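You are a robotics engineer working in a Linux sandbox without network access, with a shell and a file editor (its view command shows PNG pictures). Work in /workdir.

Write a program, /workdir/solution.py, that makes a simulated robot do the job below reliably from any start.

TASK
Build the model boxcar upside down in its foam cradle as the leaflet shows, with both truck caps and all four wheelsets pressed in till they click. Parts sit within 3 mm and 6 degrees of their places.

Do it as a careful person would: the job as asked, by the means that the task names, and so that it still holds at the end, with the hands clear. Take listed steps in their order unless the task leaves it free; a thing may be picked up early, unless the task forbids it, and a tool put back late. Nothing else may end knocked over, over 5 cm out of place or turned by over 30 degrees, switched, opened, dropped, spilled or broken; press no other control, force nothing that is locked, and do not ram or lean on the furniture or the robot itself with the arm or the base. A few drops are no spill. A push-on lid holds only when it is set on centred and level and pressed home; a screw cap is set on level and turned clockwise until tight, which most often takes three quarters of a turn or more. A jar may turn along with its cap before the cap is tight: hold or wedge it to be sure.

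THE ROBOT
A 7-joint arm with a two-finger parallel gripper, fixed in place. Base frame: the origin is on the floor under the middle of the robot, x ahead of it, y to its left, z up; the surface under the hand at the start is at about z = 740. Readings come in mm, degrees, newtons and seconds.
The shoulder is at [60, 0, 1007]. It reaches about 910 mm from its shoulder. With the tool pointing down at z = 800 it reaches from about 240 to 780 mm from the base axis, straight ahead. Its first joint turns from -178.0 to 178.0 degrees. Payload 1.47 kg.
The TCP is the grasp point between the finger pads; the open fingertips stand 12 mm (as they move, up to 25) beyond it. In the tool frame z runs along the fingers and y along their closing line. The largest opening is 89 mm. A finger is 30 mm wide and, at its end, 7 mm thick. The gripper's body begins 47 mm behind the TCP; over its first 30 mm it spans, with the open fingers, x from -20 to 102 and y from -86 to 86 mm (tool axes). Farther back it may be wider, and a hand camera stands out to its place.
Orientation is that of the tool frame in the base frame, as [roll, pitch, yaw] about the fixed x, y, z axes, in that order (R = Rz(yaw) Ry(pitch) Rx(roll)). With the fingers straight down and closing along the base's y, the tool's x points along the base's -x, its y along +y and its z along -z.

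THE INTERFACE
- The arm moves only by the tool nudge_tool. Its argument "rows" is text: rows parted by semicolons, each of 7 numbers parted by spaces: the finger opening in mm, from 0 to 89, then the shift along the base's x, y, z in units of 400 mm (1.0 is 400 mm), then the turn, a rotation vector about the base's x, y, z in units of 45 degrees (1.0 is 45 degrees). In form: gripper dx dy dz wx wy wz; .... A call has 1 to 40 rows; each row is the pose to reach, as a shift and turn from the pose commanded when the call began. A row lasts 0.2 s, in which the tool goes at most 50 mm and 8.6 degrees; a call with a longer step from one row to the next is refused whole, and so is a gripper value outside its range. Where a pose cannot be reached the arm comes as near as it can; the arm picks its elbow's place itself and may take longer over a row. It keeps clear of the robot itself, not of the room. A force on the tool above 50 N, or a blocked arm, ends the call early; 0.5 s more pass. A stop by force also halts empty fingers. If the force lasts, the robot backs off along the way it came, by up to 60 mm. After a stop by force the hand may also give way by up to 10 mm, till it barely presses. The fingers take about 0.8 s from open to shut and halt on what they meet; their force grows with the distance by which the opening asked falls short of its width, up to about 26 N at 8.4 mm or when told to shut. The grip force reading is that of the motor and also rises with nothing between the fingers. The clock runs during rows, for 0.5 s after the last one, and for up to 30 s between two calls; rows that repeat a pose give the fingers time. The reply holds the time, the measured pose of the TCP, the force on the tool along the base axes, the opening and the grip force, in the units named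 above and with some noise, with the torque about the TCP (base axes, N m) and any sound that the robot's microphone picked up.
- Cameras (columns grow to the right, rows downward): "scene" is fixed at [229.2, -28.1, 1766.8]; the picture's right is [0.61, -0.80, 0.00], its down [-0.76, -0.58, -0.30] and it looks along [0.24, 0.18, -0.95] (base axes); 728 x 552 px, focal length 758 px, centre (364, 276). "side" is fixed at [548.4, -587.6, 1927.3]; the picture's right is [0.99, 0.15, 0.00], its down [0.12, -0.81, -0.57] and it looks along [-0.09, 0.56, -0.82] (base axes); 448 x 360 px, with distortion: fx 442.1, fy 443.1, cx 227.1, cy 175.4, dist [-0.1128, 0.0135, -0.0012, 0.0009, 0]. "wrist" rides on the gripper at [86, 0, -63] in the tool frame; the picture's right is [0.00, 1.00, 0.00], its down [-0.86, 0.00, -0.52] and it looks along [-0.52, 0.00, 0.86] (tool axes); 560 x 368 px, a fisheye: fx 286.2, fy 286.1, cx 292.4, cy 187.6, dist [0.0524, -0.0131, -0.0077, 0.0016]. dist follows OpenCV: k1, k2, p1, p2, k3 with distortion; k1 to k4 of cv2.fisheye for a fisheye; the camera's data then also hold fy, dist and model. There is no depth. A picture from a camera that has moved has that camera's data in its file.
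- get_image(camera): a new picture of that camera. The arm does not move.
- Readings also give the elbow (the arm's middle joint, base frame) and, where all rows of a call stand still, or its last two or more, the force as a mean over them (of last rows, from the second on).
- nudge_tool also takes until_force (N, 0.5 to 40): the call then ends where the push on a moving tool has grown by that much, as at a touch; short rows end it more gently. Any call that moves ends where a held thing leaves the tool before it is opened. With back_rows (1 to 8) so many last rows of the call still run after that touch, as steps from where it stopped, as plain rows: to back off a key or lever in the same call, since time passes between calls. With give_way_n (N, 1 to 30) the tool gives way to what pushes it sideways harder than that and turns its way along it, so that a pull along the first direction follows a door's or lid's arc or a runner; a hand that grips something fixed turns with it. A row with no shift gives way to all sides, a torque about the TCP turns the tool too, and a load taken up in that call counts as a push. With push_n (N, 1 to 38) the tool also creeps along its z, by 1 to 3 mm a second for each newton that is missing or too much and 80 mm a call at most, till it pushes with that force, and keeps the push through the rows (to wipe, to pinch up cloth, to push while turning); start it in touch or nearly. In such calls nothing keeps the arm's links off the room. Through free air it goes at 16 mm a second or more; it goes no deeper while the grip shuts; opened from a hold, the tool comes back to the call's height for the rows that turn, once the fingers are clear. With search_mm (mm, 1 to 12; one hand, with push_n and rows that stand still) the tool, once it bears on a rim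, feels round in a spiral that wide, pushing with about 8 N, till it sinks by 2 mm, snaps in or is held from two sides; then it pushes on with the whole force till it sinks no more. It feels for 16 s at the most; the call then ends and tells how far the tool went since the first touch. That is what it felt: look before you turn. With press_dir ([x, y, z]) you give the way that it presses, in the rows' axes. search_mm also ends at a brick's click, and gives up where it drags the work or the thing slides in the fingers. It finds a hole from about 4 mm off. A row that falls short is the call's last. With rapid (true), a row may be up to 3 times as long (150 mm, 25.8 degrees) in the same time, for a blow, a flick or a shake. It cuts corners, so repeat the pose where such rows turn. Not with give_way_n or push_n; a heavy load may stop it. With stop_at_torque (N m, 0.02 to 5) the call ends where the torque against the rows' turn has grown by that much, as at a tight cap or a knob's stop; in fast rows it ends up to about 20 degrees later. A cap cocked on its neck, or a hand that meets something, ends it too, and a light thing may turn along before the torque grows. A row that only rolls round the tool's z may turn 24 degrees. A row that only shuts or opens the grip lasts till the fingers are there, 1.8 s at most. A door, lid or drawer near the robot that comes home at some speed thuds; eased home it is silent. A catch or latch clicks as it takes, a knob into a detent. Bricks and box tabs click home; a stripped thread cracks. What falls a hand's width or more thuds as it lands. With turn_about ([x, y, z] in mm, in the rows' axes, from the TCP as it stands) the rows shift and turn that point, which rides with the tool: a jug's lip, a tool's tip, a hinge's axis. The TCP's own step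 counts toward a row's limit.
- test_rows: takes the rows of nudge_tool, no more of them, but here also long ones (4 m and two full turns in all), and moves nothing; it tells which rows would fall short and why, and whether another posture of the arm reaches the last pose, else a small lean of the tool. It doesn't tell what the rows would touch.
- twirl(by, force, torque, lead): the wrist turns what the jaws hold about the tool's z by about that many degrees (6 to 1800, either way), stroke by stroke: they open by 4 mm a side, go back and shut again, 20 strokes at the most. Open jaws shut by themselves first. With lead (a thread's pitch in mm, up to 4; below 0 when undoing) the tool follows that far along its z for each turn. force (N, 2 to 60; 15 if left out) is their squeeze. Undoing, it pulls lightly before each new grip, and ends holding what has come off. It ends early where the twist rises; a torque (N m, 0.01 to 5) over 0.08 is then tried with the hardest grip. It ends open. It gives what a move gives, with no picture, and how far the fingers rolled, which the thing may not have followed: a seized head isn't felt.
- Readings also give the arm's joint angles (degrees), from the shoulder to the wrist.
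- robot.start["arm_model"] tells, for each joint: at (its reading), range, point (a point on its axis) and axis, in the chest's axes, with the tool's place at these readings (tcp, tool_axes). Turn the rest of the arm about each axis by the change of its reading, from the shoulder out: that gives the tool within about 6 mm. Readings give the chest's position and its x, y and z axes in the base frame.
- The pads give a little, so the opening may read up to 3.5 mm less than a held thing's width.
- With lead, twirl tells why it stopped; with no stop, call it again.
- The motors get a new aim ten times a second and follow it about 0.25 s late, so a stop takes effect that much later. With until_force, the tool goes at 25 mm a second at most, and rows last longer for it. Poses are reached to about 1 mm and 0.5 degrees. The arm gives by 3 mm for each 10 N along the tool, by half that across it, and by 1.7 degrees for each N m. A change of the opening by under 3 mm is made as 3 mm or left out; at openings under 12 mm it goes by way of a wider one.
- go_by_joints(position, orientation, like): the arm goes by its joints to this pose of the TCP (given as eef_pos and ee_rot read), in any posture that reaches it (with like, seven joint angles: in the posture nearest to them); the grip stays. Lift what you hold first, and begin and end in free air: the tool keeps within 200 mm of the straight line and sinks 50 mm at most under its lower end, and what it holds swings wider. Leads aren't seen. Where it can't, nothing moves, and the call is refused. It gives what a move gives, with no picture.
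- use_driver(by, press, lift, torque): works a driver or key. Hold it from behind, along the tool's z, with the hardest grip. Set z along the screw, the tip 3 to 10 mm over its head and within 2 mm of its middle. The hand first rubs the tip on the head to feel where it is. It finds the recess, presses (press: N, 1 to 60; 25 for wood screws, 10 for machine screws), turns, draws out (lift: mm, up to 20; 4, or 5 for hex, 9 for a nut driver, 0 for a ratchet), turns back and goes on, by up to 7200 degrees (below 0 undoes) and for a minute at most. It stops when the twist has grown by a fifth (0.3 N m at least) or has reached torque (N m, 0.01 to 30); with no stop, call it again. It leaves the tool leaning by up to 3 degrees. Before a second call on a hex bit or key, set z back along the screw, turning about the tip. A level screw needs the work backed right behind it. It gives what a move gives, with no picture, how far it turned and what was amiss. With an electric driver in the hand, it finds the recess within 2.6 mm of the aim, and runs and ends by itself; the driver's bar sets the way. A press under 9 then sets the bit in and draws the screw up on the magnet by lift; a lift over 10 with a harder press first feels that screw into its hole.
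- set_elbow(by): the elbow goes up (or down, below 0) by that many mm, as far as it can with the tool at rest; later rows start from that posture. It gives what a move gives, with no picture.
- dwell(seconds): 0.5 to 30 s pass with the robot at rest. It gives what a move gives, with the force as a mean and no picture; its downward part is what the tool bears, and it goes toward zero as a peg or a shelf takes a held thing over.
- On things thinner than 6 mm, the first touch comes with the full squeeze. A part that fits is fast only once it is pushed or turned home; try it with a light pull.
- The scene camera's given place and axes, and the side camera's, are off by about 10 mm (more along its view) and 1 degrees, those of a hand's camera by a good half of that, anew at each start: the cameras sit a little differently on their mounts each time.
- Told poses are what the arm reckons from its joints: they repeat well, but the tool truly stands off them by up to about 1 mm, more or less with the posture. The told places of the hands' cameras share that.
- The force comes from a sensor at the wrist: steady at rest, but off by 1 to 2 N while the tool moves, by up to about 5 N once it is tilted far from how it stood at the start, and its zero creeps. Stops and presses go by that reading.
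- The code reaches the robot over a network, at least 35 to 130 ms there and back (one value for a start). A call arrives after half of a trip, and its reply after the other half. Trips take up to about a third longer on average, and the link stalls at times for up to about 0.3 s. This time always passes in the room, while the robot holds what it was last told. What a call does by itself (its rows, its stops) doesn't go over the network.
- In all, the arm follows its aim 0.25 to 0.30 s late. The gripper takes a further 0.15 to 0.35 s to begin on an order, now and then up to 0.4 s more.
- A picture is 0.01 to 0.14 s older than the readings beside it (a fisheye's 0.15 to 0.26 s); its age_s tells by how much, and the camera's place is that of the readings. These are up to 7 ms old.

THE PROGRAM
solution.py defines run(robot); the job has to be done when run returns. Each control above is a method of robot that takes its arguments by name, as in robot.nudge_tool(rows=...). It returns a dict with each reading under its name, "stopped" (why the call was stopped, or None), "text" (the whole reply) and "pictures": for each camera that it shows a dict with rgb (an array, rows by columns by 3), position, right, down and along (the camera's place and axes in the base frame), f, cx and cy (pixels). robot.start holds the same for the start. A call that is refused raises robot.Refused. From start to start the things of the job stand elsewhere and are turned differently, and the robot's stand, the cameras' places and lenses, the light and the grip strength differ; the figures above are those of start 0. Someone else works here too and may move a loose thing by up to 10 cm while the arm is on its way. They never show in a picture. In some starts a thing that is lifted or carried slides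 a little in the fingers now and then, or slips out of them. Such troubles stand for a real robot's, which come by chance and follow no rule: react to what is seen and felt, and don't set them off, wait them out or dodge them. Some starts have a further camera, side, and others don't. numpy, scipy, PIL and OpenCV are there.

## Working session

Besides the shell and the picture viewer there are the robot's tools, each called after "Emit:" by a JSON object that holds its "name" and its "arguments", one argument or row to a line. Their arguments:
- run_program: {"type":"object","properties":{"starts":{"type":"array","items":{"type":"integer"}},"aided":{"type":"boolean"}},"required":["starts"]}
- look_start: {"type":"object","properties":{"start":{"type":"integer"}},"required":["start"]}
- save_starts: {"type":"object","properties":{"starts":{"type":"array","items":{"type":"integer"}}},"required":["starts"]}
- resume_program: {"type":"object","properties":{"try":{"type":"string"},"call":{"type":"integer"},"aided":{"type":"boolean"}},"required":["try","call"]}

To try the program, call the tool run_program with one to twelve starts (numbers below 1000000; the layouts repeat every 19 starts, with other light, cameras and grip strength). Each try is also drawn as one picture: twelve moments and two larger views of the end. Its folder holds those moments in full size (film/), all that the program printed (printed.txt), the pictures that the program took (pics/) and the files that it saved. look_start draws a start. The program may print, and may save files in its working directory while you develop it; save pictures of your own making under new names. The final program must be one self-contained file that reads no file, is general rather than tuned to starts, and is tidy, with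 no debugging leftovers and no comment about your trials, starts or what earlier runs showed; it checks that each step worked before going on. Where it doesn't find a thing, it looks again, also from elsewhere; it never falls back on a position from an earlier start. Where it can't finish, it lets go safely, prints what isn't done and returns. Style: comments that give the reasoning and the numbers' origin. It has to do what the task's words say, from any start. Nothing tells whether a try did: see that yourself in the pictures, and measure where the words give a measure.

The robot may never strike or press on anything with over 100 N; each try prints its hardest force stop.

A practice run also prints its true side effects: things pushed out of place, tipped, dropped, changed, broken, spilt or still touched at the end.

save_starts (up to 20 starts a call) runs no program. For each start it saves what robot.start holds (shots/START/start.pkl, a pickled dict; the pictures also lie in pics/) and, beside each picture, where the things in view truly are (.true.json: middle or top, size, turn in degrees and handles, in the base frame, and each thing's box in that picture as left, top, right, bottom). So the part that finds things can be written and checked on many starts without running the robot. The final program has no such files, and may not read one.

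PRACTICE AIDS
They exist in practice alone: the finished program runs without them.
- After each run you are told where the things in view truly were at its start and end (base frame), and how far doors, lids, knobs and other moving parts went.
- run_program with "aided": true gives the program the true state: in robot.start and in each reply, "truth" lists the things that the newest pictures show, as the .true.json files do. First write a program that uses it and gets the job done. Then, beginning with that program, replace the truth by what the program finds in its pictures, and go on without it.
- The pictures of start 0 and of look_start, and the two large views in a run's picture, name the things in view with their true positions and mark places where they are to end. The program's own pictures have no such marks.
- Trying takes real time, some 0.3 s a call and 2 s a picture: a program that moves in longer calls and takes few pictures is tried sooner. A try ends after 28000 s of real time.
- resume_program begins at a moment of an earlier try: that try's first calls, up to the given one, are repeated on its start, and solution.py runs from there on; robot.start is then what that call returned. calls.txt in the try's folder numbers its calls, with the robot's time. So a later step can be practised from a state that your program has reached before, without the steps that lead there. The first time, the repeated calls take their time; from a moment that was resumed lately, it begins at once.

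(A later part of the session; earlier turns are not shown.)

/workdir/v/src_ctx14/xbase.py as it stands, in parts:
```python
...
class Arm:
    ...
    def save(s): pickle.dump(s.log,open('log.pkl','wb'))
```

View /workdir/m516b.png

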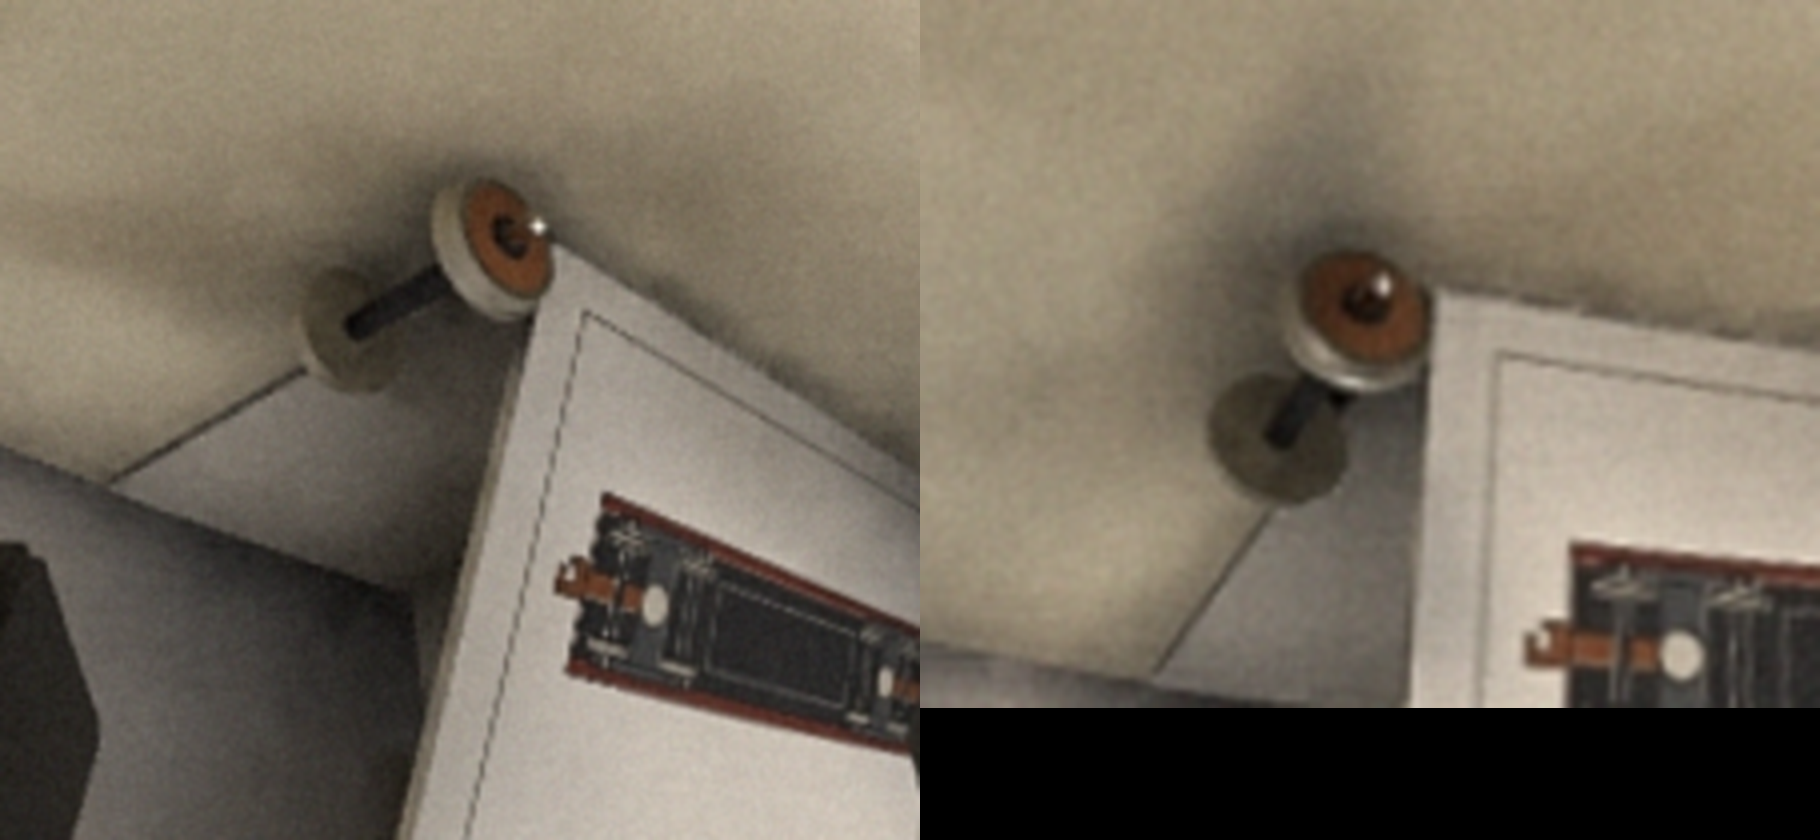

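```bash
cd /workdir; cat src/k_build.py
```

```text
# ---------------------------------------------------------------- picking up and setting down

TOUCH = 2.0  # N; open fingers fold from about 3 N on their tips


class Picker:
    """Gets a part of the wanted kind into the hand, square and upright."""

    def __init__(self, pilot):
        self.pilot, self.arm, self.bench = pilot, pilot.arm, pilot.bench
        self.grasp, self.opening = None, None
        self.last_seen = self.bench.frame[:3, 3]
        self.missing = False  # whether a part has left the hand and is yet to be found
        self.in_vain = 0      # how many searches have found nothing
        self.upset = set()    # the kinds of which a part may have been turned over
        self.puzzling = set()  # the kinds of which a part did not stand up to a close look

    def next_part(self, kind, goal):
        """The loose part of this kind that is to be taken next, and its grasps, for a hand bound for that goal."""
        def precedence(option):
            """One that lies askew may be in the way. Else it is the one that is surest and easiest."""
            thing, grasps = option
            return not thing.askew, (grasps[0][0] if grasps else 250) + 2000 * max(0, 0.5 - thing.score)

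        for _ in range(5):
            if self.missing or not self.bench.loose(kind):
                self.in_vain += not search(self.pilot, kind, self.last_seen, kind in self.upset)
                self.missing = False
                if not self.bench.loose(kind) or self.in_vain > 2:
                    break
            thing, grasps = min(((thing, ranked_grasps(thing, self.bench, Posture(goal).wind))
                                 for thing in self.bench.loose(kind)), key=precedence)
            self.last_seen = thing.middle()
            # From above, a part that is upside down looks much like one that isn't.
            if thing.sure or thing.sure is None and (kind not in self.upset or len(kind.rolls) > 1):
                return thing, grasps
            self.bench.forget(thing)
            self.missing = not examine(self.pilot, kind, thing.middle(), thing.T) and thing.askew
        raise Trouble(f"no loose {kind.name} was found")

    def take(self, thing, grasps):
        """One step towards holding the part. Tells whether it is now held so that it can be fitted."""
        if not self.hover(thing, grasps):
            self.drag(thing)
        elif self.confirm(thing) and self.close_on(thing):
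            if self.grasp.fits:
                return True
            self.set_down()
        return False

    def hover(self, thing, grasps):
        for _, self.grasp, self.opening in grasps:
            hover = self.grasp.tool(thing.T) @ flat(z=-HOVER)
            # Wide open, the fingers hide less.
            wide = not thing.askew and self.pilot.gap(Posture(hover), 89, self.bench.blocks()) > 10
            if self.pilot.travel(hover, 89 if wide else self.opening):
                return True
        return False

    def confirm(self, thing):
        """Has a close look at an upright part. Tells whether it still lies where it was last seen."""
        if thing.askew:
            dbg('approach', thing.kind.name, self.grasp)
            return True
        view, before = self.arm.look(), thing.T
        notice(view, self.bench)
        T, agreement = settle(view, thing.kind, thing.T, self.bench.level)
        dbg('approach', thing.kind.name, self.grasp, 'moved', untwist(inv(before) @ T), 'agree', round(agreement, 2), thing in self.bench.things)
        if agreement < 0.55 or thing not in self.bench.things:
            self.bench.forget(thing)
            if thing.kind in self.puzzling and not thing.sure:
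                self.doubt(thing)
                self.bench.things.append(thing)
            self.puzzling.add(thing.kind)
            return False
        # Of the headings that look alike, it keeps the one that the hand has been turned for.
        turn = yaw_of(T) - yaw_of(before)
        least_turn = wrap(turn, thing.kind.period) if thing.kind.period else 0
        thing.T = T @ flat(yaw=least_turn - turn)
        return norm((T - before)[:3, 3]) < 8 and abs(least_turn) < 12

    def drag(self, thing):
        """Pulls a part that the jaws can't get round a little towards open ground."""
        arm, pilot = self.arm, self.pilot
        if not thing.askew and any(map(pilot.travel, itertools.islice(pilot.viewpoints(thing.middle(), 170), 4))):
            arm.jaws(89)
            if not self.confirm(thing):
                return
        for tool, shift in itertools.islice(drags(thing, self.bench), 6):
            if pilot.travel(shifted(tool, 12 * UP), 0):
                if arm.feel(-18 * UP, TOUCH):
                    # By the give of arm and pads, 2 mm further down it bears with about 4 N.
                    arm.go(shifted(arm.aim, -2 * UP))
                    arm.go(shifted(arm.aim, shift), 5, rest=0, until_force=15)
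                dbg('drag', thing.kind.name, shift, arm.stopped, (arm.tool - tool)[:3, 3])
                self.moved(thing, shifted(thing.T, (arm.tool - tool)[:3, 3] * [0.7, 0.7, 0]))
                self.bench.balks.append(tool)  # if the part stays there, it will come to be held in another way
                arm.rise(30, 8)
                return
        dbg('no way', thing.kind.name)
        self.bench.forget(thing)  # it may have been seen wrongly, so it is looked for afresh

    def close_on(self, thing):
        """Goes down round the part, shuts the jaws and lifts. Tells whether the part came along."""
        arm, grasp = self.arm, self.grasp
        if room_for(grasp.tool(thing.T), self.opening, self.bench.blocks(without=[thing])) < -0.5:
            return False
        # The tips must not be lower than planned at any opening on the way to the grip.
        longest = max(tip_length(width) for width in np.linspace(grasp.width, self.opening, 5))
        goal = grasp.tool(thing.T) @ flat(z=tip_length(grasp.width) - longest)
        way = goal[:3, 2]
        arm.jaws(self.opening)
        if not arm.go(goal @ flat(z=-26), 10):
            return False
        # For a thin part the table is felt for, as the arm may be a millimetre off in height.
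        touched = arm.feel(way * (30 if grasp.thin else 26), TOUCH, 1.5)
        short, gone = (goal - arm.tool)[:3, 3] @ way, False
        dbg('down', touched, round(short, 2))
        if short < 2.5:
            if touched:
                arm.go(arm.aim @ flat(z=tip_length(self.opening) - longest - 0.7))
            arm.jaws(0)
            dbg('shut', arm.width, grasp.width)
            if grasp.width - 3.5 < arm.width < grasp.span + 2.5:
                self.pilot.held, self.pilot.in_hand = thing, grasp.in_hand
                arm.rise(30, 8)
                return self.holds()
            gone = arm.width < 1.5 and not thing.askew  # someone may have moved it since the last look
            arm.jaws(self.opening)
        arm.go(goal @ flat(z=-HOVER), 10)
        self.bench.balks.append(goal)
        self.doubt(thing)
        if gone:
            self.lose(thing, thing.middle())
        return False

    def doubt(self, thing):
        """The part was not as it seemed, and is to be examined before it is taken again."""
        self.upset.add(thing.kind)
        thing.sure = False

    def moved(self, thing, T):
        """Notes where a part has been put. One that was askew may have tipped any way."""
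        thing.T = T
        self.last_seen = thing.middle()
        if thing.askew:
            self.doubt(thing)

    def holds(self):
        """Whether the part is still between the fingers. If it isn't, it has to be looked for."""
        pilot = self.pilot
        if pilot.held and self.arm.width < max(1.5, self.grasp.width - 4):
            dbg('LOST', pilot.held.kind.name, apply(inv(self.bench.frame), self.arm.tool[:3, 3]))
            print(f"The {pilot.held.kind.name} has slipped out of the hand and is looked for.")
            self.lose(pilot.held, self.arm.tool[:3, 3])
            pilot.held = None
        return pilot.held is not None

    def lose(self, thing, place):
        self.doubt(thing)
        self.bench.forget(thing)
        self.last_seen, self.missing = place, True

    def spots(self):
        """Free spots well within reach for the held part, the nearest first: (tool, the part as it will lie)."""
        bench, grasp, thing = self.bench, self.grasp, self.pilot.held
        obstacles, aim = bench.blocks(without=[thing]), self.arm.aim
        points = bench.cells[::2, ::2].reshape(-1, 3)
        points = points[bench.over_table(points, 60) & (abs(norm((points - SHOULDER)[:, :2]) - 500) < 150)]
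        points = points[np.argsort(norm(points - aim[:3, 3]))]
        for spare, (release, lying) in itertools.product((30, 15), grasp.releases()):
            upright = lean_of(thing.kind.righted(lying)) < 10
            heading = swing_and_heading(aim)[1] - swing_and_heading(release)[1]
            # A part that will have to be turned further gets another heading each time.
            turns = sorted(range(-180, 180, 30), key=abs) if upright else RANDOM.permutation(range(0, 360, 30))
            tried = []
            for point, turn in itertools.product(points, turns):
                if len(tried) == 3:
                    break
                if any(norm(point - other) < 60 for other in tried):
                    continue
                place = flat(*point, heading + turn)
                tool, there = place @ release, Thing(thing.kind, place @ lying)
                # Turning a part over takes room for the leaning hand.
                if (clearance(there.blocks(), obstacles[1:], 99) > spare * (1 if upright else 2)
                        and abs(Posture(tool).wind) < 140 and room_for(tool, grasp.span + 12, obstacles) > 1):
                    there.T, there.askew = thing.kind.righted(there.T), not upright
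                    grasps = [] if there.askew else ranked_grasps(there, bench, dearest=12, without=[thing])
                    if there.askew or any(cost < 12 for cost, _, _ in grasps):
                        tried.append(point)
                        yield tool, there

    def set_down(self):
        """Puts the held part on the table, where there is room for a square and upright grasp."""
        arm, pilot, thing = self.arm, self.pilot, self.pilot.held
        for tool, there in itertools.islice(self.spots(), 18):
            if pilot.travel(shifted(tool, 10 * UP)):
                arm.feel(-(10 if thing.askew else 16) * UP, TOUCH)
                dbg('set down', apply(inv(self.bench.frame), tool[:3, 3]), 'lean', round(180 - lean_of(tool)), '->', round(lean_of(there.T)), bool(arm.stopped), round((arm.tool - tool)[2, 3], 1), arm.width)
                if not self.holds():
                    return
                self.let_go()
                return self.moved(thing, there.T)
            if not self.holds():
                return
        # There is no way to any such spot, so it goes down right here, to be taken some other way.
        arm.feel((self.bench.level - arm.tool[2, 3]) * UP, TOUCH, 3)
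        dbg('put back', thing.kind.name)
        self.bench.balks.append(arm.tool)
        self.let_go()
        self.lose(thing, arm.tool[:3, 3])

    def let_go(self):
        self.pilot.held = None
        self.arm.jaws(self.grasp.span + 12)
        self.arm.go(self.arm.aim @ flat(z=-HOVER), 10)


# ---------------------------------------------------------------- building

class Seat:
    """A part's place: on the body, or in the truck of another seat.

    The lead is how far over its place the part first meets the post, the pins or the slots.
    The side is the end of the body over which the hand's camera stands while the part goes in.
    """

    def __init__(self, kind, local, lead, side, truck=None):
        self.kind, self.local, self.lead, self.side, self.truck = kind, local, lead, side, truck
        self.thing, self.clicked, self.refused = None, False, False

    def pose(self, bench):
        return (self.truck.thing.T if self.truck else bench.body) @ self.local

    def settle(self, seen, bench):
        """Notes how the part was seen to sit. Its hole leaves it half a millimetre of play at most."""
        off = (inv(self.pose(bench)) @ seen)[:3, 3]
        turn = wrap(yaw_of(seen) - yaw_of(self.pose(bench)), self.kind.period or 360)
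        self.thing.T = self.pose(bench) @ flat(*off[:2] * 0.5 / max(0.5, norm(off[:2])), 0, turn)

    def takes(self, T, bench):
        """Whether a part at T lies in this seat. Heights are seen only to about 2 mm; a truck may have swivelled."""
        off = (T - self.pose(bench))[:3, 3]
        turn = 0 if self.kind in (CAP, TRUCK) else wrap(yaw_of(T) - yaw_of(self.pose(bench)), self.kind.period)
        return norm(off * [1, 1, 0.7]) < 2.5 and lean_of(T) < 4 and abs(turn) < 6

    def fill(self, bench):
        self.thing = Thing(self.kind, self.pose(bench), fitted=True)
        bench.things.append(self.thing)

    def swivel(self, bench):
        return wrap(yaw_of(self.thing.T) - yaw_of(bench.body), 180)

    def __str__(self):
        end = "" if self.kind.count == 1 else " at the " + ("left" if self.side < 0 else "right") + " end"
        return self.kind.name + end


def leaflet_steps():
    """The seats in the leaflet's order."""
    def on_posts(kind, z):
        return [Seat(kind, flat(side * POST, 0, z, 90 - 90 * side), POST_HEIGHT - z, side) for side in SIDES]

    trucks = on_posts(TRUCK, PLATE + RING)
    return [Seat(WEIGHT, flat(), 6, -1), Seat(UNDERFRAME, flat(), POST_HEIGHT, -1),
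            *on_posts(COUPLER, PLATE), *trucks, *on_posts(CAP, PLATE + RING + BOLSTER),
            *(Seat(WHEELSET, flat(end * SLOT, 0, AXLE), 6.5, truck.side, truck) for truck in trucks for end in SIDES)]


# How far a part may rest over its place when it is let go. A cap goes its last 1.2 mm only as it
# clicks. With a wheelset, the fingertips meet the side frames 1.7 mm before the pins are down.
SHORTFALL = {CAP: 1.2, WHEELSET: 1.7}


class Builder:
    def __init__(self, pilot):
        self.pilot, self.arm, self.bench = pilot, pilot.arm, pilot.bench
        self.picker, self.seats = Picker(pilot), leaflet_steps()
        self.cocked = False  # whether the body was last seen out of its place in the cradle

    def build(self):
        for seat in self.seats:
            self.fit_part(seat)
            snap(self.pilot)
        for seat in self.seats:
            if seat.kind is TRUCK:
                self.square(seat, 2)

    def fit_part(self, seat):
        """Works on one seat till its part is seen in it, and has clicked if it is one that does."""
        picker, bench, jostled = self.picker, self.bench, True
        for _ in range(25):
            thing, grasps = picker.next_part(seat.kind, self.over(seat.pose(bench), seat.side, 25))
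            # Any work on a truck may swivel it, and a wheelset in the hand hides too much of it.
            if seat.truck and jostled and not thing.askew:
< truncated lines 296-309 >
...                  self.give_up(seat)
            # A part that has to click is felt for even where the picture leaves it in doubt.
            if seat.thing and (seat.kind not in SHORTFALL or any(self.click_home(seat) for _ in range(2))):
                return
            if seat.thing:
                seat.refused = True
                self.give_up(seat)
        raise Trouble(f"the {seat} would not go home")

    def give_up(self, seat):
        """The part is not home after all. It has to be found and taken again."""
        dbg('give up', seat)
        print(f"The {seat} is not seen to be home, and is examined.")
        self.picker.lose(seat.thing, seat.thing.middle())
        thing, seat.thing = seat.thing, None
        self.bed_down()
        self.picker.missing = not examine(self.pilot, seat.kind, thing.middle(), thing.T)

    def unfinished(self):
        return [str(seat) for seat in self.seats if not seat.thing or (seat.kind in SHORTFALL and not seat.clicked)]

    # ---- measuring

    def fit_scene(self, view, side, extra, without=None):
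        """Fits the model so far and any further sightings to a picture, each thing hiding the others.

        Tells whether the truck at this end was seen clearly.
        """
        bench, holding = self.bench, any(sighting.held for sighting in extra)
        view.slack = Guess(np.eye(4), [0.7, 0.7, 0.15, 0.05, 0.05, 0.15])
        body = Sighting(view, BODY, Guess(bench.body, [1e-3] * 6))
        parts = {seat: Sighting(view, seat.kind.shape, Guess(seat.thing.T, [0.3, 0.3, 0.05, 0.05, 0.05, 0.3]))
                 for seat in self.seats if seat.thing and seat.kind is not WEIGHT and seat is not without}
        everything = [body, *parts.values(), *extra]
        for sighting in everything:
            sighting.screens = [other for other in everything if other is not sighting]
        firm = [body] + [parts[seat] for seat in parts if seat.kind in (UNDERFRAME, COUPLER)]
        register(firm)
        # A truck swivels freely on its post, and takes its wheelsets along.
        if without and without.kind is TRUCK:
            extra[0].swivel(90)
        trucks = [seat for seat in parts if seat.kind is TRUCK and seat.side == side]
        for truck in trucks:
            T = flat(*truck.pose(bench)[:3, 3], yaw_of(truck.thing.T))
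            parts[truck].guess = Guess(T, [0.1, 0.1, 0.05, 0.05, 0.05, 3])
            parts[truck].swivel(20 if holding else 90)
            for seat in parts:
                if seat.truck is truck:
                    parts[seat].guess = Guess(parts[truck].guess.T @ seat.local, [0.5, 0.5, 0.5, 1, 0.05, 2])
        others = [sighting for sighting in everything if sighting not in firm]
        if others:
            fit(others, [sighting.guess for sighting in others], (4, 3))
        fit(everything, [view.slack] + [sighting.guess for sighting in everything], (2, 1.5, 1.5))
        # In its place the body agrees by 0.6 and more, unless an underframe in the hand hides it.
        self.cocked = body.agreement() < 0.45 and not (holding and extra[0].shape is UNDERFRAME.shape)
        for truck in trucks:
            if parts[truck].agreement() > (0.62 if holding else 0.5):
                self.swivelled(truck, parts[truck].guess.T)
        NOTE.setdefault('fits', []).append((len(self.arm.robot.log), view.slack.T, [(s.guess.T, t.kind.name) for t, s in parts.items()], extra[0].guess.T if extra else None, extra and [k.name for k in KINDS if k.shape is extra[0].shape][0], extra and extra[0].held))
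        self.dev = 'slack %s body %.2f truck %s' % (untwist(view.slack.T)[[0, 1, 2, 5]], body.agreement(), [(round(wrap(yaw_of(t.thing.T) - yaw_of(bench.body), 180), 1), round(parts[t].agreement(), 2)) for t in trucks])
        return any(parts[truck].agreement() > 0.6 for truck in trucks)

    def measure(self, seat, otherwise):
        """Fits the held part and the model in one picture. Returns the tool's pose as the model sees it.

        There is none if the coupler has swung in the jaws, or the truck or the body has to be set right first.
        """
        view, planned = self.arm.look(), self.picker.grasp.in_hand
        held = fit_in_hand(view, seat.kind, planned, otherwise)
        self.fit_scene(view, seat.side, [held])
        dbg('measure', self.dev, 'hand', untwist(inv(self.picker.grasp.in_hand) @ held.guess.T), round(held.agreement(), 2))
        swung = seat.kind is COUPLER and (lean_of(inv(planned) @ held.guess.T) > 10 or held.agreement() < 0.55)
        if swung or self.cocked or seat.truck and abs(seat.truck.swivel(self.bench)) > 15:
            dbg('no fitting', swung, self.cocked)
            return None
        self.pilot.in_hand = held.guess.T
        return view.tool @ view.slack.T

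    # ---- putting a part in

    def tool_at(self, seat):
        """The tool's pose that has the held part in its seat, with the camera beyond the body's end."""
        T, in_hand = seat.pose(self.bench), self.pilot.in_hand
        heading = yaw_of(self.bench.body) + 90 - 90 * seat.side
        if seat.kind is CAP:
            return flat(*T[:3, 3], heading - yaw_of(inv(in_hand))) @ inv(in_hand)
        tools = [T @ flat(yaw=yaw) @ inv(in_hand) for yaw in range(0, 360, seat.kind.period)]
        return min(tools, key=lambda tool: abs(wrap(yaw_of(tool) - heading)))

    def line_up(self, seat, otherwise):
        """Brings the part to 3 mm over where it may first touch. Returns the way from there into the seat."""
        arm, lags = self.arm, []
        for attempt in range(4):
            arm.follow([arm.aim] * 2)
            seen = self.measure(seat, otherwise) if self.picker.holds() else None
            if seen is None:
                return None
            # In the arm's own reckoning; it settles a few tenths of a millimetre off its aim.
            home = arm.tool @ inv(seen) @ self.tool_at(seat)
            lags.append(untwist(inv(arm.aim) @ arm.tool))
            goal = shifted(home, (seat.lead + 3) * UP) @ twist(-np.mean(lags, axis=0))
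            off = untwist(inv(arm.tool) @ home)
            dbg('off', off)
            reach = max(seat.kind.high[0], 20)
            if attempt and np.hypot(off[0], abs(off[1]) + reach * np.radians(abs(off[5]))) < 0.6:
                break
            # Steps of under half a millimetre are not followed, so each correction comes from above.
            arm.follow(stride(arm.aim, shifted(goal, 3 * UP), 30) + [shifted(goal, k * UP) for k in (3, 1.5, 0)])
        return home

    def sink(self, seat, home):
        """Lowers the held part till it touches. Tells how far it stays short of where it is to be let go."""
        # A coupler that lands on the post would soon swing in the jaws. A cap is let go just short of
        # its catch: one that meets it with a jolt latches there, too high, and leaves the truck loose.
        force, beyond = {COUPLER: (TOUCH, 3), CAP: (TOUCH, -2.2)}.get(seat.kind, (4, 3))
        self.arm.feel(((home - self.arm.tool)[2, 3] - beyond) * UP, force, 0.7 if seat.kind is CAP else 1.0)
        dbg('sunk', seat, round((self.arm.tool - home)[2, 3] - SHORTFALL.get(seat.kind, 0), 2))
        return (self.arm.tool - home)[2, 3] - SHORTFALL.get(seat.kind, 0)

    def put_in(self, seat):
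        """Carries the held part to its seat and lowers it in. One that won't go in is put back on the table."""
        arm, pilot, picker = self.arm, self.pilot, self.picker
        arm.heard.clear()
        # It comes in high, as the part may have slid down in the jaws by all of the grip's depth.
        # A coupler's ring may also have swung down, and would then push against the side of the post.
        arrived = pilot.travel(shifted(self.tool_at(seat), (seat.lead + (40 if seat.kind is COUPLER else 15)) * UP))
        for attempt in range(4 if arrived else 0):
            home = self.line_up(seat, attempt % 2 == 1)
            if home is None:
                break
            # Once it is well on the post, a part finds the rest of its way by itself.
            short, allowed = self.sink(seat, home), max(2.2, seat.lead / 2 - 1.5)
            # A coupler's shank has 0.6 mm to spare between two ribs. If it lands on one, it stops 4 to 5 mm
            # short, and is swung about the post to one side and then to the other.
            for turn in (1.5, -3):
                if seat.kind is COUPLER and 3.7 < short < allowed:
                    ring = (arm.aim @ pilot.in_hand)[:3, 3]
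                    arm.go(pose(ring + 3 * UP, spin("z", turn)) @ pose(-ring) @ arm.aim, 1, rest=2)
                    short = self.sink(seat, home)
            # Feeling round for the hole would push a cap off the post's side, and swing the others in the jaws.
            if short > allowed and attempt and seat.kind in (WEIGHT, UNDERFRAME, TRUCK) and picker.holds():
                arm.push(8, search_mm=2.5)
                short = (arm.tool - home)[2, 3] - SHORTFALL.get(seat.kind, 0)
                dbg('search', round(short, 2))
                arm.aim = arm.tool
            if not picker.holds():
                return
            if short < allowed:
                self.bench.forget(pilot.held)
                pilot.held = None
                seat.fill(self.bench)
                arm.jaws(picker.grasp.width + 8)
                arm.rise(25, 6)
                return
            arm.go(shifted(arm.aim, ((home - arm.tool)[2, 3] + seat.lead + 6) * UP), 4)
        if picker.holds():
            picker.doubt(pilot.held)
            picker.set_down()

    def over(self, T, side, height):
        """The upright tool over this place of the model, with the camera beyond that end."""
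        heading = yaw_of(self.bench.body) + 90 - 90 * side
        return pose(T[:3, 3] + height * UP, downward(heading + wrap(yaw_of(T) - heading, 180)))

    def check(self, seat):
        """Looks whether the part that has just been let go lies in its seat."""
        T, kind = seat.pose(self.bench), seat.kind
        where = self.over(T @ flat(40), -seat.side, 65) if kind is COUPLER else self.over(T, seat.side, 65)
        if not self.pilot.travel(where, 70):
            return False
        part = Sighting(self.arm.look(), kind.shape, Guess(T, [0.5, 0.5, 1.5, 1, 0.1 if kind is WHEELSET else 1, 3]))
        self.fit_scene(part.view, seat.side, [part], without=seat)
        dbg('check', seat, self.dev, untwist(inv(seat.pose(self.bench)) @ part.guess.T), round(part.agreement(), 2))
        # From this near, a part in its seat is seen within 2.1 mm of its height.
        seen = (part.agreement() > 0.5 and seat.takes(part.guess.T, self.bench)
                and abs(part.guess.T - T)[2, 3] < 2.4 and not self.cocked)
        seat.settle(part.guess.T if seen else seat.pose(self.bench), self.bench)
        return seen

    # ---- pressing

    def bed_down(self):
        """A push from the side can leave the body cocked in its cradle. A press on its middle rights it."""
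        if self.cocked and self.pilot.travel(self.over(self.bench.body, 1, 25 + tip_length(0)), 0):
            if self.arm.feel(-28 * UP, TOUCH):
                self.arm.push(8)
            dbg('bed down', apply(inv(self.bench.body), self.arm.tool[:3, 3]))
            self.arm.ease_off(32)
            self.cocked = False

    def click_home(self, seat):
        """Presses with the shut fingers, which are rigid, harder step by step and no more than to the click."""
        arm, T = self.arm, seat.pose(self.bench)
        if seat.kind is CAP:
            T, top = flat(*T[:3, 3], yaw_of(self.bench.body)), CAP.high[2]
        else:
            # The 30 mm fingertips lie across the axle, moved out from the cap by 7 mm to clear it.
            T, top = T @ flat(7 * np.sign(seat.local[0, 3])), 2.25
        home = self.over(T, seat.side, top + tip_length(0))
        # The fingers meet a cap slowly and lightly, lest a jolt latch it too high.
        step, lightest = (0.5, 5) if seat.kind is CAP else (1, 8)
        if not (self.pilot.travel(shifted(home, 14 * UP), 0) and arm.feel(-18 * UP, TOUCH, step)):
            return False
        short = (arm.tool - home)[2, 3]
        # A cap clicks at 8 to 11 N and a wheelset at 14 to 16 N. One that stands as low as it does when
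        # it is home (0.3 and -2.1 mm, by touch) has clicked unheard, and is only made sure of.
        seat.clicked = abs(short - (0.3 if seat.kind is CAP else -2.1)) < 0.6
        for force in np.arange(lightest, 18 if seat.clicked else 28, 1.5) if abs(short) < 3.5 else ():
            arm.push(force)
            if {"snap", "click"} & set(arm.heard):
                seat.clicked = True
                break
        dbg('press', seat, round(short, 1), force if abs(short) < 3.5 else None, arm.heard, round((arm.tool - home)[2, 3], 1))
        arm.ease_off(32)
        if "pop" in arm.heard and seat.truck:
            # From about 20 N on an axle, the truck levers its cap off.
            cap = next(other for other in self.seats if other.kind is CAP and other.side == seat.side)
            cap.clicked = False
            arm.heard.clear()
            if not self.click_home(cap):
                raise Trouble(f"the {cap} came off")
        return seat.clicked

    def square(self, seat, tolerance):
        """Makes sure that a truck is in line with the body, if need be with the jaws on its side frames."""
        arm, bench, felt = self.arm, self.bench, False
        for _ in range(4):
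            if not self.pilot.travel(self.over(seat.pose(bench), seat.side, 65), 70):
                break
            seen = self.fit_scene(arm.look(), seat.side, [])
            dbg('final', self.dev)
            if abs(seat.swivel(bench)) < tolerance and (seen or felt):
                return
            # The pads do the last 12 degrees as they close, and the wrist the rest.
            goal = self.over(seat.pose(bench), seat.side, 7 + tip_length(48))
            turn = seat.swivel(bench) - np.clip(seat.swivel(bench), -12, 12)
            start = pose(goal[:3, 3], spin("z", turn) @ goal[:3, :3])
            if self.pilot.travel(shifted(start, 22 * UP)):
                arm.feel(-22 * UP, TOUCH, 2)
                if (arm.tool - goal)[2, 3] < 4:
                    arm.jaws(44)
                    arm.go(pose(arm.aim[:3, 3], goal[:3, :3]), rest=2)
                    dbg('square', turn, arm.width)
                    felt = arm.width < 49  # the truck is 48 mm wide when it lies flat between the pads
                    if felt:
                        self.swivelled(seat, seat.pose(bench))
                    arm.jaws(70)
                arm.rise(30, 8)
        if abs(seat.swivel(bench)) > 5:
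            raise Trouble(f"the {seat} stands askew")

    def swivelled(self, truck, T):
        """Notes how a truck stands. It takes its wheelsets along."""
        truck.settle(T, self.bench)
        for seat in self.seats:
            if seat.truck is truck and seat.thing:
                seat.thing.T = seat.pose(self.bench)
```

```bash
cd /workdir; sed -n 290,312p src/k_build.py; cat src/f_arm.py; cat src/l_main.py; cat > solution.py <<'E'
import numpy as np
def run(robot):
    s = robot.start
    print(s["text"])
    for c in ("scene", "wrist", "side"):
        try:
            robot.get_image(camera=c)
        except Exception as e:
            print(e)
E
```

```text
        """Works on one seat till its part is seen in it, and has clicked if it is one that does."""
        picker, bench, jostled = self.picker, self.bench, True
        for _ in range(25):
            thing, grasps = picker.next_part(seat.kind, self.over(seat.pose(bench), seat.side, 25))
            # Any work on a truck may swivel it, and a wheelset in the hand hides too much of it.
            if seat.truck and jostled and not thing.askew:
                self.square(seat.truck, 4)
                jostled = False
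            if seat.takes(thing.T, bench) and not seat.refused:
                dbg('adopt', seat)
                bench.forget(thing)  # it has fallen right into its place
                seat.fill(bench)
                seat.settle(thing.T, bench)
                self.arm.heard.clear()
            elif picker.take(thing, grasps):
                seat.refused, jostled = False, True
                self.put_in(seat)
                self.bed_down()
                if seat.thing and not self.check(seat) and seat.kind not in SHORTFALL:
                    self.give_up(seat)
            # A part that has to click is felt for even where the picture leaves it in doubt.
            if seat.thing and (seat.kind not in SHORTFALL or any(self.click_home(seat) for _ in range(2))):
                return
# ---------------------------------------------------------------- the arm

class Trouble(Exception):
    """A step did not work; the text says why."""


def swing_and_heading(tool):
    """Splits the tool's turn into a heading, followed by a swing (a rotation vector) off the plumb."""
    axis = np.cross(-UP, tool[:3, 2])
    swing = unit(axis) * np.arctan2(norm(axis), -tool[2, 2])
    return swing, yaw_of(Rotation.from_rotvec(-swing).as_matrix() @ tool[:3, :3])


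def stride(start, end, step, wound=None):
    """Poses from start (left out) to end, turning the way that keeps the last joint in its range."""
    (swing0, heading0), (swing1, heading1) = swing_and_heading(start), swing_and_heading(end)
    wind0, wind1 = Posture(start).wind, Posture(end).wind
    if wound is not None:
        wind0 = wound + wrap(wind0 - wound)
    # Heading and wind add up to the arm's bearing, which changes by less than half a turn.
    turn = wrap(heading1 + wind1 - heading0 - wind0) + wind0 - wind1
    if abs(wrap(heading1 - heading0)) < 8:
        turn = wrap(heading1 - heading0)
    degrees = abs(turn) + np.degrees(norm(swing1 - swing0))  # a row may turn by 8.6 at most
    count = int(max(1, np.ceil(norm(end[:3, 3] - start[:3, 3]) / step), np.ceil(degrees / 8)))
    return [pose(start[:3, 3] + t * (end - start)[:3, 3],
                 Rotation.from_rotvec(swing0 + t * (swing1 - swing0)).as_matrix() @ downward(heading0 + t * turn))
            for t in np.arange(1, count + 1) / count]


class Arm:
    """Moves in absolute poses. The robot's rows count from the pose last commanded, the aim."""

    def __init__(self, robot):
        self.robot, self.heard, self.knocks = robot, [], 0
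        self.note(robot.start)
        self.aim, self.opening = self.tool, min(89.0, self.width)
        self.told_mount = inv(self.tool) @ told_pose(robot.start["pictures"]["wrist"])
        self.mount = Guess(self.told_mount, [8, 8, 8, 0.6, 0.6, 0.6])

    def note(self, reply):
        self.tool = pose(reply["eef_pos"], Rotation.from_euler("xyz", reply["ee_rot"], degrees=True).as_matrix())
        self.width, self.stopped = reply["width"], reply["stopped"]
        self.wound, self.elbow = reply["joint angles"][6], np.array(reply["elbow"])
        self.force = np.array(reply["contact_force"])
        self.heard += re.findall("snap|click|pop", str(reply.get("heard")))

    def rows(self, poses):
        rows, last = [], np.zeros(3)
        for T in poses:
            turn = Rotation.from_matrix(T[:3, :3] @ self.aim[:3, :3].T).as_rotvec(degrees=True)
            # Past half a turn the rotation vector has to run on, not flip over.
            last = min(turn, turn - 360 * unit(turn), key=lambda vector: norm(vector - last))
            values = (self.opening, *(T[:3, 3] - self.aim[:3, 3]) / 400, *last / 45)
            rows.append(" ".join(f"{value:.6f}" for value in values))
        return "; ".join(rows)

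    def can_follow(self, poses):
        every = len(poses) // 40 + 1
        return "would fall short" not in self.robot.test_rows(rows=self.rows(poses[::-every][::-1]))["text"]

    def follow(self, poses, **options):
        """Runs through the poses, a row each, and tells whether nothing ended that early."""
        for k in range(0, len(poses), 36):
            some = poses[k:k + 36]
            self.note(self.robot.nudge_tool(rows=self.rows(some), **options))
            start, self.aim = self.aim, some[-1]
            miss = untwist(inv(self.aim) @ self.tool)
            if "on the row's line" in str(self.stopped):
                # Such moves are straight, and the aim stays on their line, as far along as the tool got.
                way = unit((self.aim - start)[:3, 3])
                self.aim = shifted(self.aim, way * (way @ (self.tool - self.aim)[:3, 3]))
                return False
            if self.stopped or norm(miss[:3]) > 4 or norm(miss[3:]) > 3:
                self.aim = self.tool
                if re.search("blocked|passed its limit", str(self.stopped)):
                    self.back_out([start] + some)
                return False
        return True

    def back_out(self, way):
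        """After a knock, goes back a little along the way it came, which is known to be free."""
        print("The arm has met something and backs out.")
        reached = np.argmin([norm(untwist(inv(T) @ self.tool) * [1, 1, 1, 4, 4, 4]) for T in way])
        rows = []
        for T in way[max(0, reached - 2):max(1, reached)][::-1]:
            rows += stride(rows[-1] if rows else self.aim, T, 15)
        self.note(self.robot.nudge_tool(rows=self.rows(rows)))
        self.aim, self.knocks = self.tool, self.knocks + 1
        if self.knocks == 3:
            raise Trouble("the arm keeps meeting something that it hasn't seen")

    def go(self, goal, step=30, rest=1, **options):
        return self.follow(stride(self.aim, goal, step, self.wound) + [goal] * rest, **options)

    def rise(self, height, step=15):
        return self.go(shifted(self.aim, height * UP), step)

    def feel(self, shift, force, step=1.0):
        """Shifts by this much at most, and tells whether it met that force on the way."""
        self.go(shifted(self.aim, shift), step, rest=0, until_force=force)
        return bool(self.stopped)

    def push(self, force, **options):
        """Pushes along the fingers with this force. The aim sinks meanwhile, by the arm's give."""
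        self.note(self.robot.nudge_tool(rows=self.rows([self.aim] * 4), push_n=force, **options))

    def ease_off(self, height):
        """Rises from a push, and takes the aim afresh from where the arm then is."""
        self.note(self.robot.nudge_tool(rows=self.rows([shifted(self.aim, k * UP) for k in np.linspace(2, height, 8)]
                                                       + [shifted(self.aim, height * UP)] * 2)))
        self.aim = self.tool

    def jaws(self, opening):
        self.opening = float(np.clip(opening, 0, 89))
        return self.follow([self.aim] * 3)

    def look(self):
        picture = self.robot.get_image(camera="wrist")["pictures"]["wrist"]
        return View(picture, told_pose(picture) @ inv(self.told_mount), self.mount, self.width)


# ---------------------------------------------------------------- the job

def stand_clear(builder):
    """Lets go of what may still be in the hand, on the table if it can, and takes the hand away."""
    arm, pilot, bench = builder.arm, builder.pilot, builder.bench
    if builder.picker.holds():
        builder.picker.set_down()
    if not pilot.look_at(bench.body[:3, 3], 280):
        arm.rise(40)


def run(robot):
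    builder = None
    try:
        pilot, found = locate_body(Arm(robot))
        survey(pilot, found)
        builder = Builder(pilot)
        bench = pilot.bench; NOTE['body'] = bench.body; NOTE['mount'] = pilot.arm.mount.T; NOTE['told'] = pilot.arm.told_mount; NOTE['leaflet'] = bench.leaflet; snap(pilot); dbg('things', [(t.kind.name[:7], round(t.score, 2)) for t in bench.things]); HOOK(builder)
        builder.build()
    except Exception as trouble:  # whatever has gone wrong, the hand is to let go and stand clear
        print(f"Stopped: {trouble}.")
        dbg(traceback.format_exc())
    undone = builder.unfinished() if builder else [str(seat) for seat in leaflet_steps()]
    print("Not done: " + ", ".join(undone) + "." if undone else "The boxcar is built.")
    if builder:
        try:
            stand_clear(builder)
        except (Trouble, robot.Refused) as trouble:
            print(f"The hand could not be taken away: {trouble}.")
```

Emit:
{"name": "resume_program", "arguments": {
  "try": "057_start516",
  "call": 498
}}

```text
start 516: the program ran to its end; ended at 915 s after 3 calls; force stops 0; side effects: boxcar leaflet is still touched; picture: runs/058_start516/film.png
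truly, at the start (base frame, mm): steel weight middle [416.0, 544.0, 744.0], turned -109.0 degrees; underframe middle [422.0, 193.0, 746.0], turned 138.0 degrees; knuckle coupler middle [317.0, 438.0, 745.0], turned 170.0 degrees; truck frame middle [557.0, 177.0, 748.0], turned 132.0 degrees; knuckle coupler middle [434.0, 295.0, 745.0], turned 97.0 degrees; truck frame middle [739.0, 75.0, 748.0], turned -105.0 degrees; truck cap middle [194.0, 471.0, 745.0], turned 114.0 degrees; wheelset middle [655.0, -80.0, 750.0], turned 140.0 degrees; wheelset middle [786.0, 197.0, 750.0], turned -39.0 degrees; truck cap middle [392.0, 455.0, 745.0], turned -31.0 degrees; wheelset middle [745.0, -36.0, 750.0], turned 68.0 degrees; wheelset middle [880.0, 111.0, 750.0], turned 32.0 degrees; boxcar body middle [530.0, 304.0, 785.0], turned -45.0 degrees; hinge middle [218.0, 764.0, 1101.0], turned -37.0 degrees; boxcar leaflet middle [627.0, 396.0, 885.0], turned -45.0 degrees
truly, at the end (base frame, mm): underframe middle [531.0, 305.0, 810.0], turned 135.0 degrees; knuckle coupler middle [461.0, 375.0, 813.0], turned 134.0 degrees; truck frame middle [588.0, 248.0, 819.0], turned 133.0 degrees; knuckle coupler middle [601.0, 235.0, 813.0], turned -46.0 degrees; truck frame middle [475.0, 362.0, 819.0], turned -43.0 degrees; truck cap middle [588.0, 248.0, 822.0], turned 114.0 degrees; wheelset middle [488.0, 349.0, 822.0], turned -43.0 degrees; wheelset middle [765.0, 159.0, 751.0], turned 109.0 degrees; truck cap middle [474.0, 361.0, 822.0], turned -52.0 degrees; wheelset middle [461.0, 374.0, 822.0], turned 137.0 degrees; wheelset middle [576.0, 262.0, 822.0], turned 133.0 degrees; wheelset holder middle [629.0, 50.0, 743.0], turned -45.0 degrees; tall stone pier middle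 [880.0, 25.0, 790.0], turned -45.0 degrees; boxcar body middle [531.0, 305.0, 785.0], turned -45.0 degrees; medium stone pier middle [831.0, -25.0, 782.0], turned -45.0 degrees; boxcar leaflet middle [620.0, 401.0, 902.0], turned -45.0 degrees
time_s: 914.5
eef_pos: [735.6, 189.9, 812.4]
ee_rot: [179.8, 24.0, -89.2]
contact_force: [-1.2, 0.0, -1.9]
wrist_torque: [-0.05, 0.01, 0.06]
width: 7.6
gripper_force: 28.1
joint angles: [8.7, 55.1, 0.3, 62.7, 26.9, 61.7, 85.2]
elbow: [327.1, 40.9, 1132.0]
joints allow a turn about the tool's z of: [100.0, -290.0]
chest position: [-0.0, -0.0, 1006.9]
chest axes: [[1.0, 0.0, 0.0], [0.0, 1.0, 0.0], [0.0, 0.0, 1.0]]
```

```bash
cd /workdir; cp solution.py v/peek.py; cp v/final_057.py solution.py; ls runs | tail -3
```

```text
057_start522
057_start523
058_start516
```

```bash
cd /workdir; ls runs/058_start516/pics; cat src/c_parts.py; python - <<'E'
from PIL import Image
import glob
ps=sorted(glob.glob('runs/058_start516/pics/*.png'))
print(ps)
ims=[Image.open(p).convert('RGB') for p in ps[-3:]]
ims=[i.resize((int(i.width*1.5),int(i.height*1.5)),Image.LANCZOS) for i in ims]
M=Image.new('RGB',(2000,1150))
x=y=0
for i in sorted(ims,key=lambda i:-i.height):
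    M.paste(i,(x,y))
    if x==0: x=i.width
    else: y+=i.height
M.save('m516c.png')
E
```

```text
550_scene.json
550_scene.png
551_wrist.json
551_wrist.png
552_side.json
552_side.png
# ---------------------------------------------------------------- the kit
# All sizes are in mm and were measured by fitting these shapes to close-up pictures. A part's
# frame has z up as the part is to be fitted, with the origin on its underside (a wheelset: its axle).

POST, PIN = 80.0, 30.0      # the tall posts and the short pins, from the body's middle
POST_HEIGHT = 19.0
BODY_HEIGHT = 64.0          # the body's upper face over the table
PLATE, RING, BOLSTER = 3.7, 3.3, 5.0  # thicknesses of what is stacked on a post
SLOT, AXLE = 18.0, 11.0     # a seated axle, in its truck's frame
SIDES = (-1, 1)
RANDOM = np.random.default_rng(0)


def mirrored(half):
    return half + [(-a, b) for a, b in half[::-1]]


BODY = Shape([box(-114, 114, -28, 28, -36, 0)]
             + [Solid([(s * POST, 0, 3.5)], 2, 0, POST_HEIGHT - 0.4) for s in SIDES]
             + [Solid([(s * PIN, 0, 2.5)], 2, 0, 5) for s in SIDES],
             spacing=1.5, blanks=[box(-122, 122, -36, 36, -BODY_HEIGHT, -35.99)])

SIDE_FRAME = mirrored([(12.2, 0), (25, 5), (24.5, 16), (21.2, 16), (20.1, 14.4), (20.1, 9.7),
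                       (16.1, 9.7), (16.1, 14.4), (15, 16)])

KNUCKLE = [(34.4, -6), (41.5, -6), (41.5, -3.7), (39.2, -3.7), (39.2, 2.1), (43.3, 2.1), (43.3, -1.9),
           (46, -1.9), (46, 6), (34.4, 6)]


class Grip:
    """A place on a part where the pads can take it: the hand's turns there, and the part's width.

    The fingertips go down to the point's z, or to the floor at the lowest; the faces reach up to top.
    An exact grip allows of no tilt and no shift.
    """

    def __init__(self, point, floor, top, width, turns=(0, 180), exact=False):
        self.point, self.floor, self.top, self.width = np.array(point, float), floor, top, width
        self.turns, self.exact = turns, exact


class Kind:
    """A kind of part: how many there are, its shape, its period of symmetry about z, its grips.

    It is fitted with the first of these grips. The rolls are the turns about y that leave it as it was.
    """

    def __init__(self, name, count, shape, period, grips, rolls=(0,)):
        self.name, self.count, self.shape, self.period, self.grips = name, count, shape, period, grips
        self.low, self.high = shape.corners.min(0), shape.corners.max(0)
        self.middle = (self.low + self.high) / 2
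        self.rolls = np.array([pose(self.middle, spin("y", roll)) @ pose(-self.middle) for roll in rolls])

    def bulk(self):
        return np.prod((self.high - self.low)[:2])

    def righted(self, T):
        """Of the poses that look the same as this one, the most upright."""
        return min(T @ self.rolls, key=lean_of)

    def grounded(self, T, level):
        """This pose, raised or lowered till the part touches a floor at that level."""
        return shifted(T, (level - apply(T, self.shape.corners)[:, 2].min()) * UP)

    def skin(self):
        return np.vstack([solid.walls(1.5) for solid in self.shape.solids])

    def hull(self):
        """The centre of mass, and the normals of the convex hull's faces over their distances from it."""
        points = RANDOM.uniform(self.low, self.high, (20000, 3))
        centre = points[np.any([solid.contains(points) for solid in self.shape.solids], axis=0)].mean(0)
        faces = ConvexHull(self.shape.corners - centre).equations
        return centre, faces[:, :3] / -faces[:, 3:]

    def rest(self, down):
        """Which of its directions ends up down, if it is let go with this one down.

        It tips onto the face that lies under its centre of mass, again and again.
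        """
        faces = self.hull[1]
        for _ in range(6):
            down = faces[(down @ faces.T).argmax(-1)]
        return unit(down)


WEIGHT = Kind(
    "steel weight", 1,
    Shape([Solid([oblong(43, 11), (PIN, 0, 3), (-PIN, 0, 3)], 2, 0, 9)]), 180,
    [Grip((x, 0, 2), 0.5, 9, 22) for x in (0, -25, 25)], rolls=(0, 180))
UNDERFRAME = Kind(
    "underframe", 1,
    Shape([Solid([oblong(113.7, 23), (POST, 0, 4), (-POST, 0, 4)], 2, 0, PLATE), box(-48.2, 48.2, -15, 15, PLATE, 13)]
          + [box(a * 104.7, a * 113.7, b * 4.6, b * 7.5, PLATE, 7) for a in SIDES for b in SIDES], spacing=1.5), 180,
    [Grip((x, 0, 6), 4.3, 13, 30) for x in (0, -28, 28)])
COUPLER = Kind(
    "coupler", 2,
    Shape([Solid([(0, 0, 8.5), (0, 0, 3.9)], 2, 0, RING), box(7, 34.4, -4, 4, 0, RING),
           Solid([KNUCKLE], 2, 0, 10)], spacing=0.8), 360,
    # The knuckle is three times as tall as the ring. The pads end just short of the underframe's ribs.
    [Grip((50.5, 0, 0.8), 0.5, 10, 12, (180,), exact=True), Grip((38, 0, 1), 0.5, 10, 12),
     Grip((0, 0, 0.5), 0.5, RING, 17), Grip((18.75, 0, 0.5), 0.5, RING, 54.5, (90, 270))])
TRUCK = Kind(
    "truck frame", 2,
    Shape([Solid([oblong(7, 20), (0, 0, 4)], 2, 0, BOLSTER)]
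          + [Solid([SIDE_FRAME], 1, s * 20, s * 24) for s in SIDES], spacing=0.8), 180,
    [Grip((0, 0, 5), 0.5, 16, 48), Grip((0, 0, 0.8), 0.5, BOLSTER, 14, (90, 270))]
    + [Grip((0, s * 22, 7), 6, 16, 4) for s in SIDES])
CAP = Kind(
    "truck cap", 2,
    Shape([Solid([(0, 0, 7), (0, 0, 3.7)], 2, 0, 10.7)], spacing=0.8, blanks=[Solid([(0, 0, 5)], 2, 7, 10.7)]), 0,
    [Grip((0, 0, 3), 0.5, 10.7, 14, range(0, 360, 15))])
WHEELSET = Kind(
    "wheelset", 4,
    Shape([Solid([(0, 0, 2.25)], 1, -14.75, 14.75, marked_ends=True)]
          + [Solid([(0, 0, radius)], 1, s * a, s * b) for s in SIDES
             for radius, a, b in ((10.5, 14.75, 15.75), (9.5, 15.75, 18.7), (1.4, 18.7, 25))], spacing=0.8), 180,
    [Grip((0, 0, 3.3), 3.3, 9.5, 37.4)] + [Grip((0, s * 8, -7), -10, 1, 21, (90, 270)) for s in SIDES]
    + [Grip((0, s * 16.7, 3.3), 3.3, 9.5, 4) for s in SIDES],
    rolls=range(0, 360, 2))
HOLDER = Kind("wheelset holder", 1, Shape([box(-88, 88, -26, 26, 0, 7)], spacing=2), 180, [])
KINDS = (UNDERFRAME, TRUCK, WEIGHT, COUPLER, WHEELSET, CAP, HOLDER)


def tip_length(opening):
    """How far the fingertips stand beyond the TCP: they swing on 55 mm links (checked by touch)."""
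    return np.sqrt(55.0**2 - (opening / 2 - 9.0) ** 2) - 29.8


# A finger's outline from its tip up: (from, to, thickness behind the pad's face).
FINGER = ((0, 18, 7), (18, 38, 14), (38, 54, 22), (52, 80, 42))


@functools.lru_cache(None)
def finger_screen(opening):
    """What the fingers hide from the hand's camera, a millimetre too large all round."""
    tip, y = tip_length(opening), opening / 2
    return Shape([], blanks=[box(-16.5, 16.5, s * (y - 0.5), s * (y + thick + 1), tip - top, tip - foot + 1)
                             for s in SIDES for foot, top, thick in FINGER])


['runs/058_start516/pics/550_scene.png', 'runs/058_start516/pics/551_wrist.png', 'runs/058_start516/pics/552_side.png']
```

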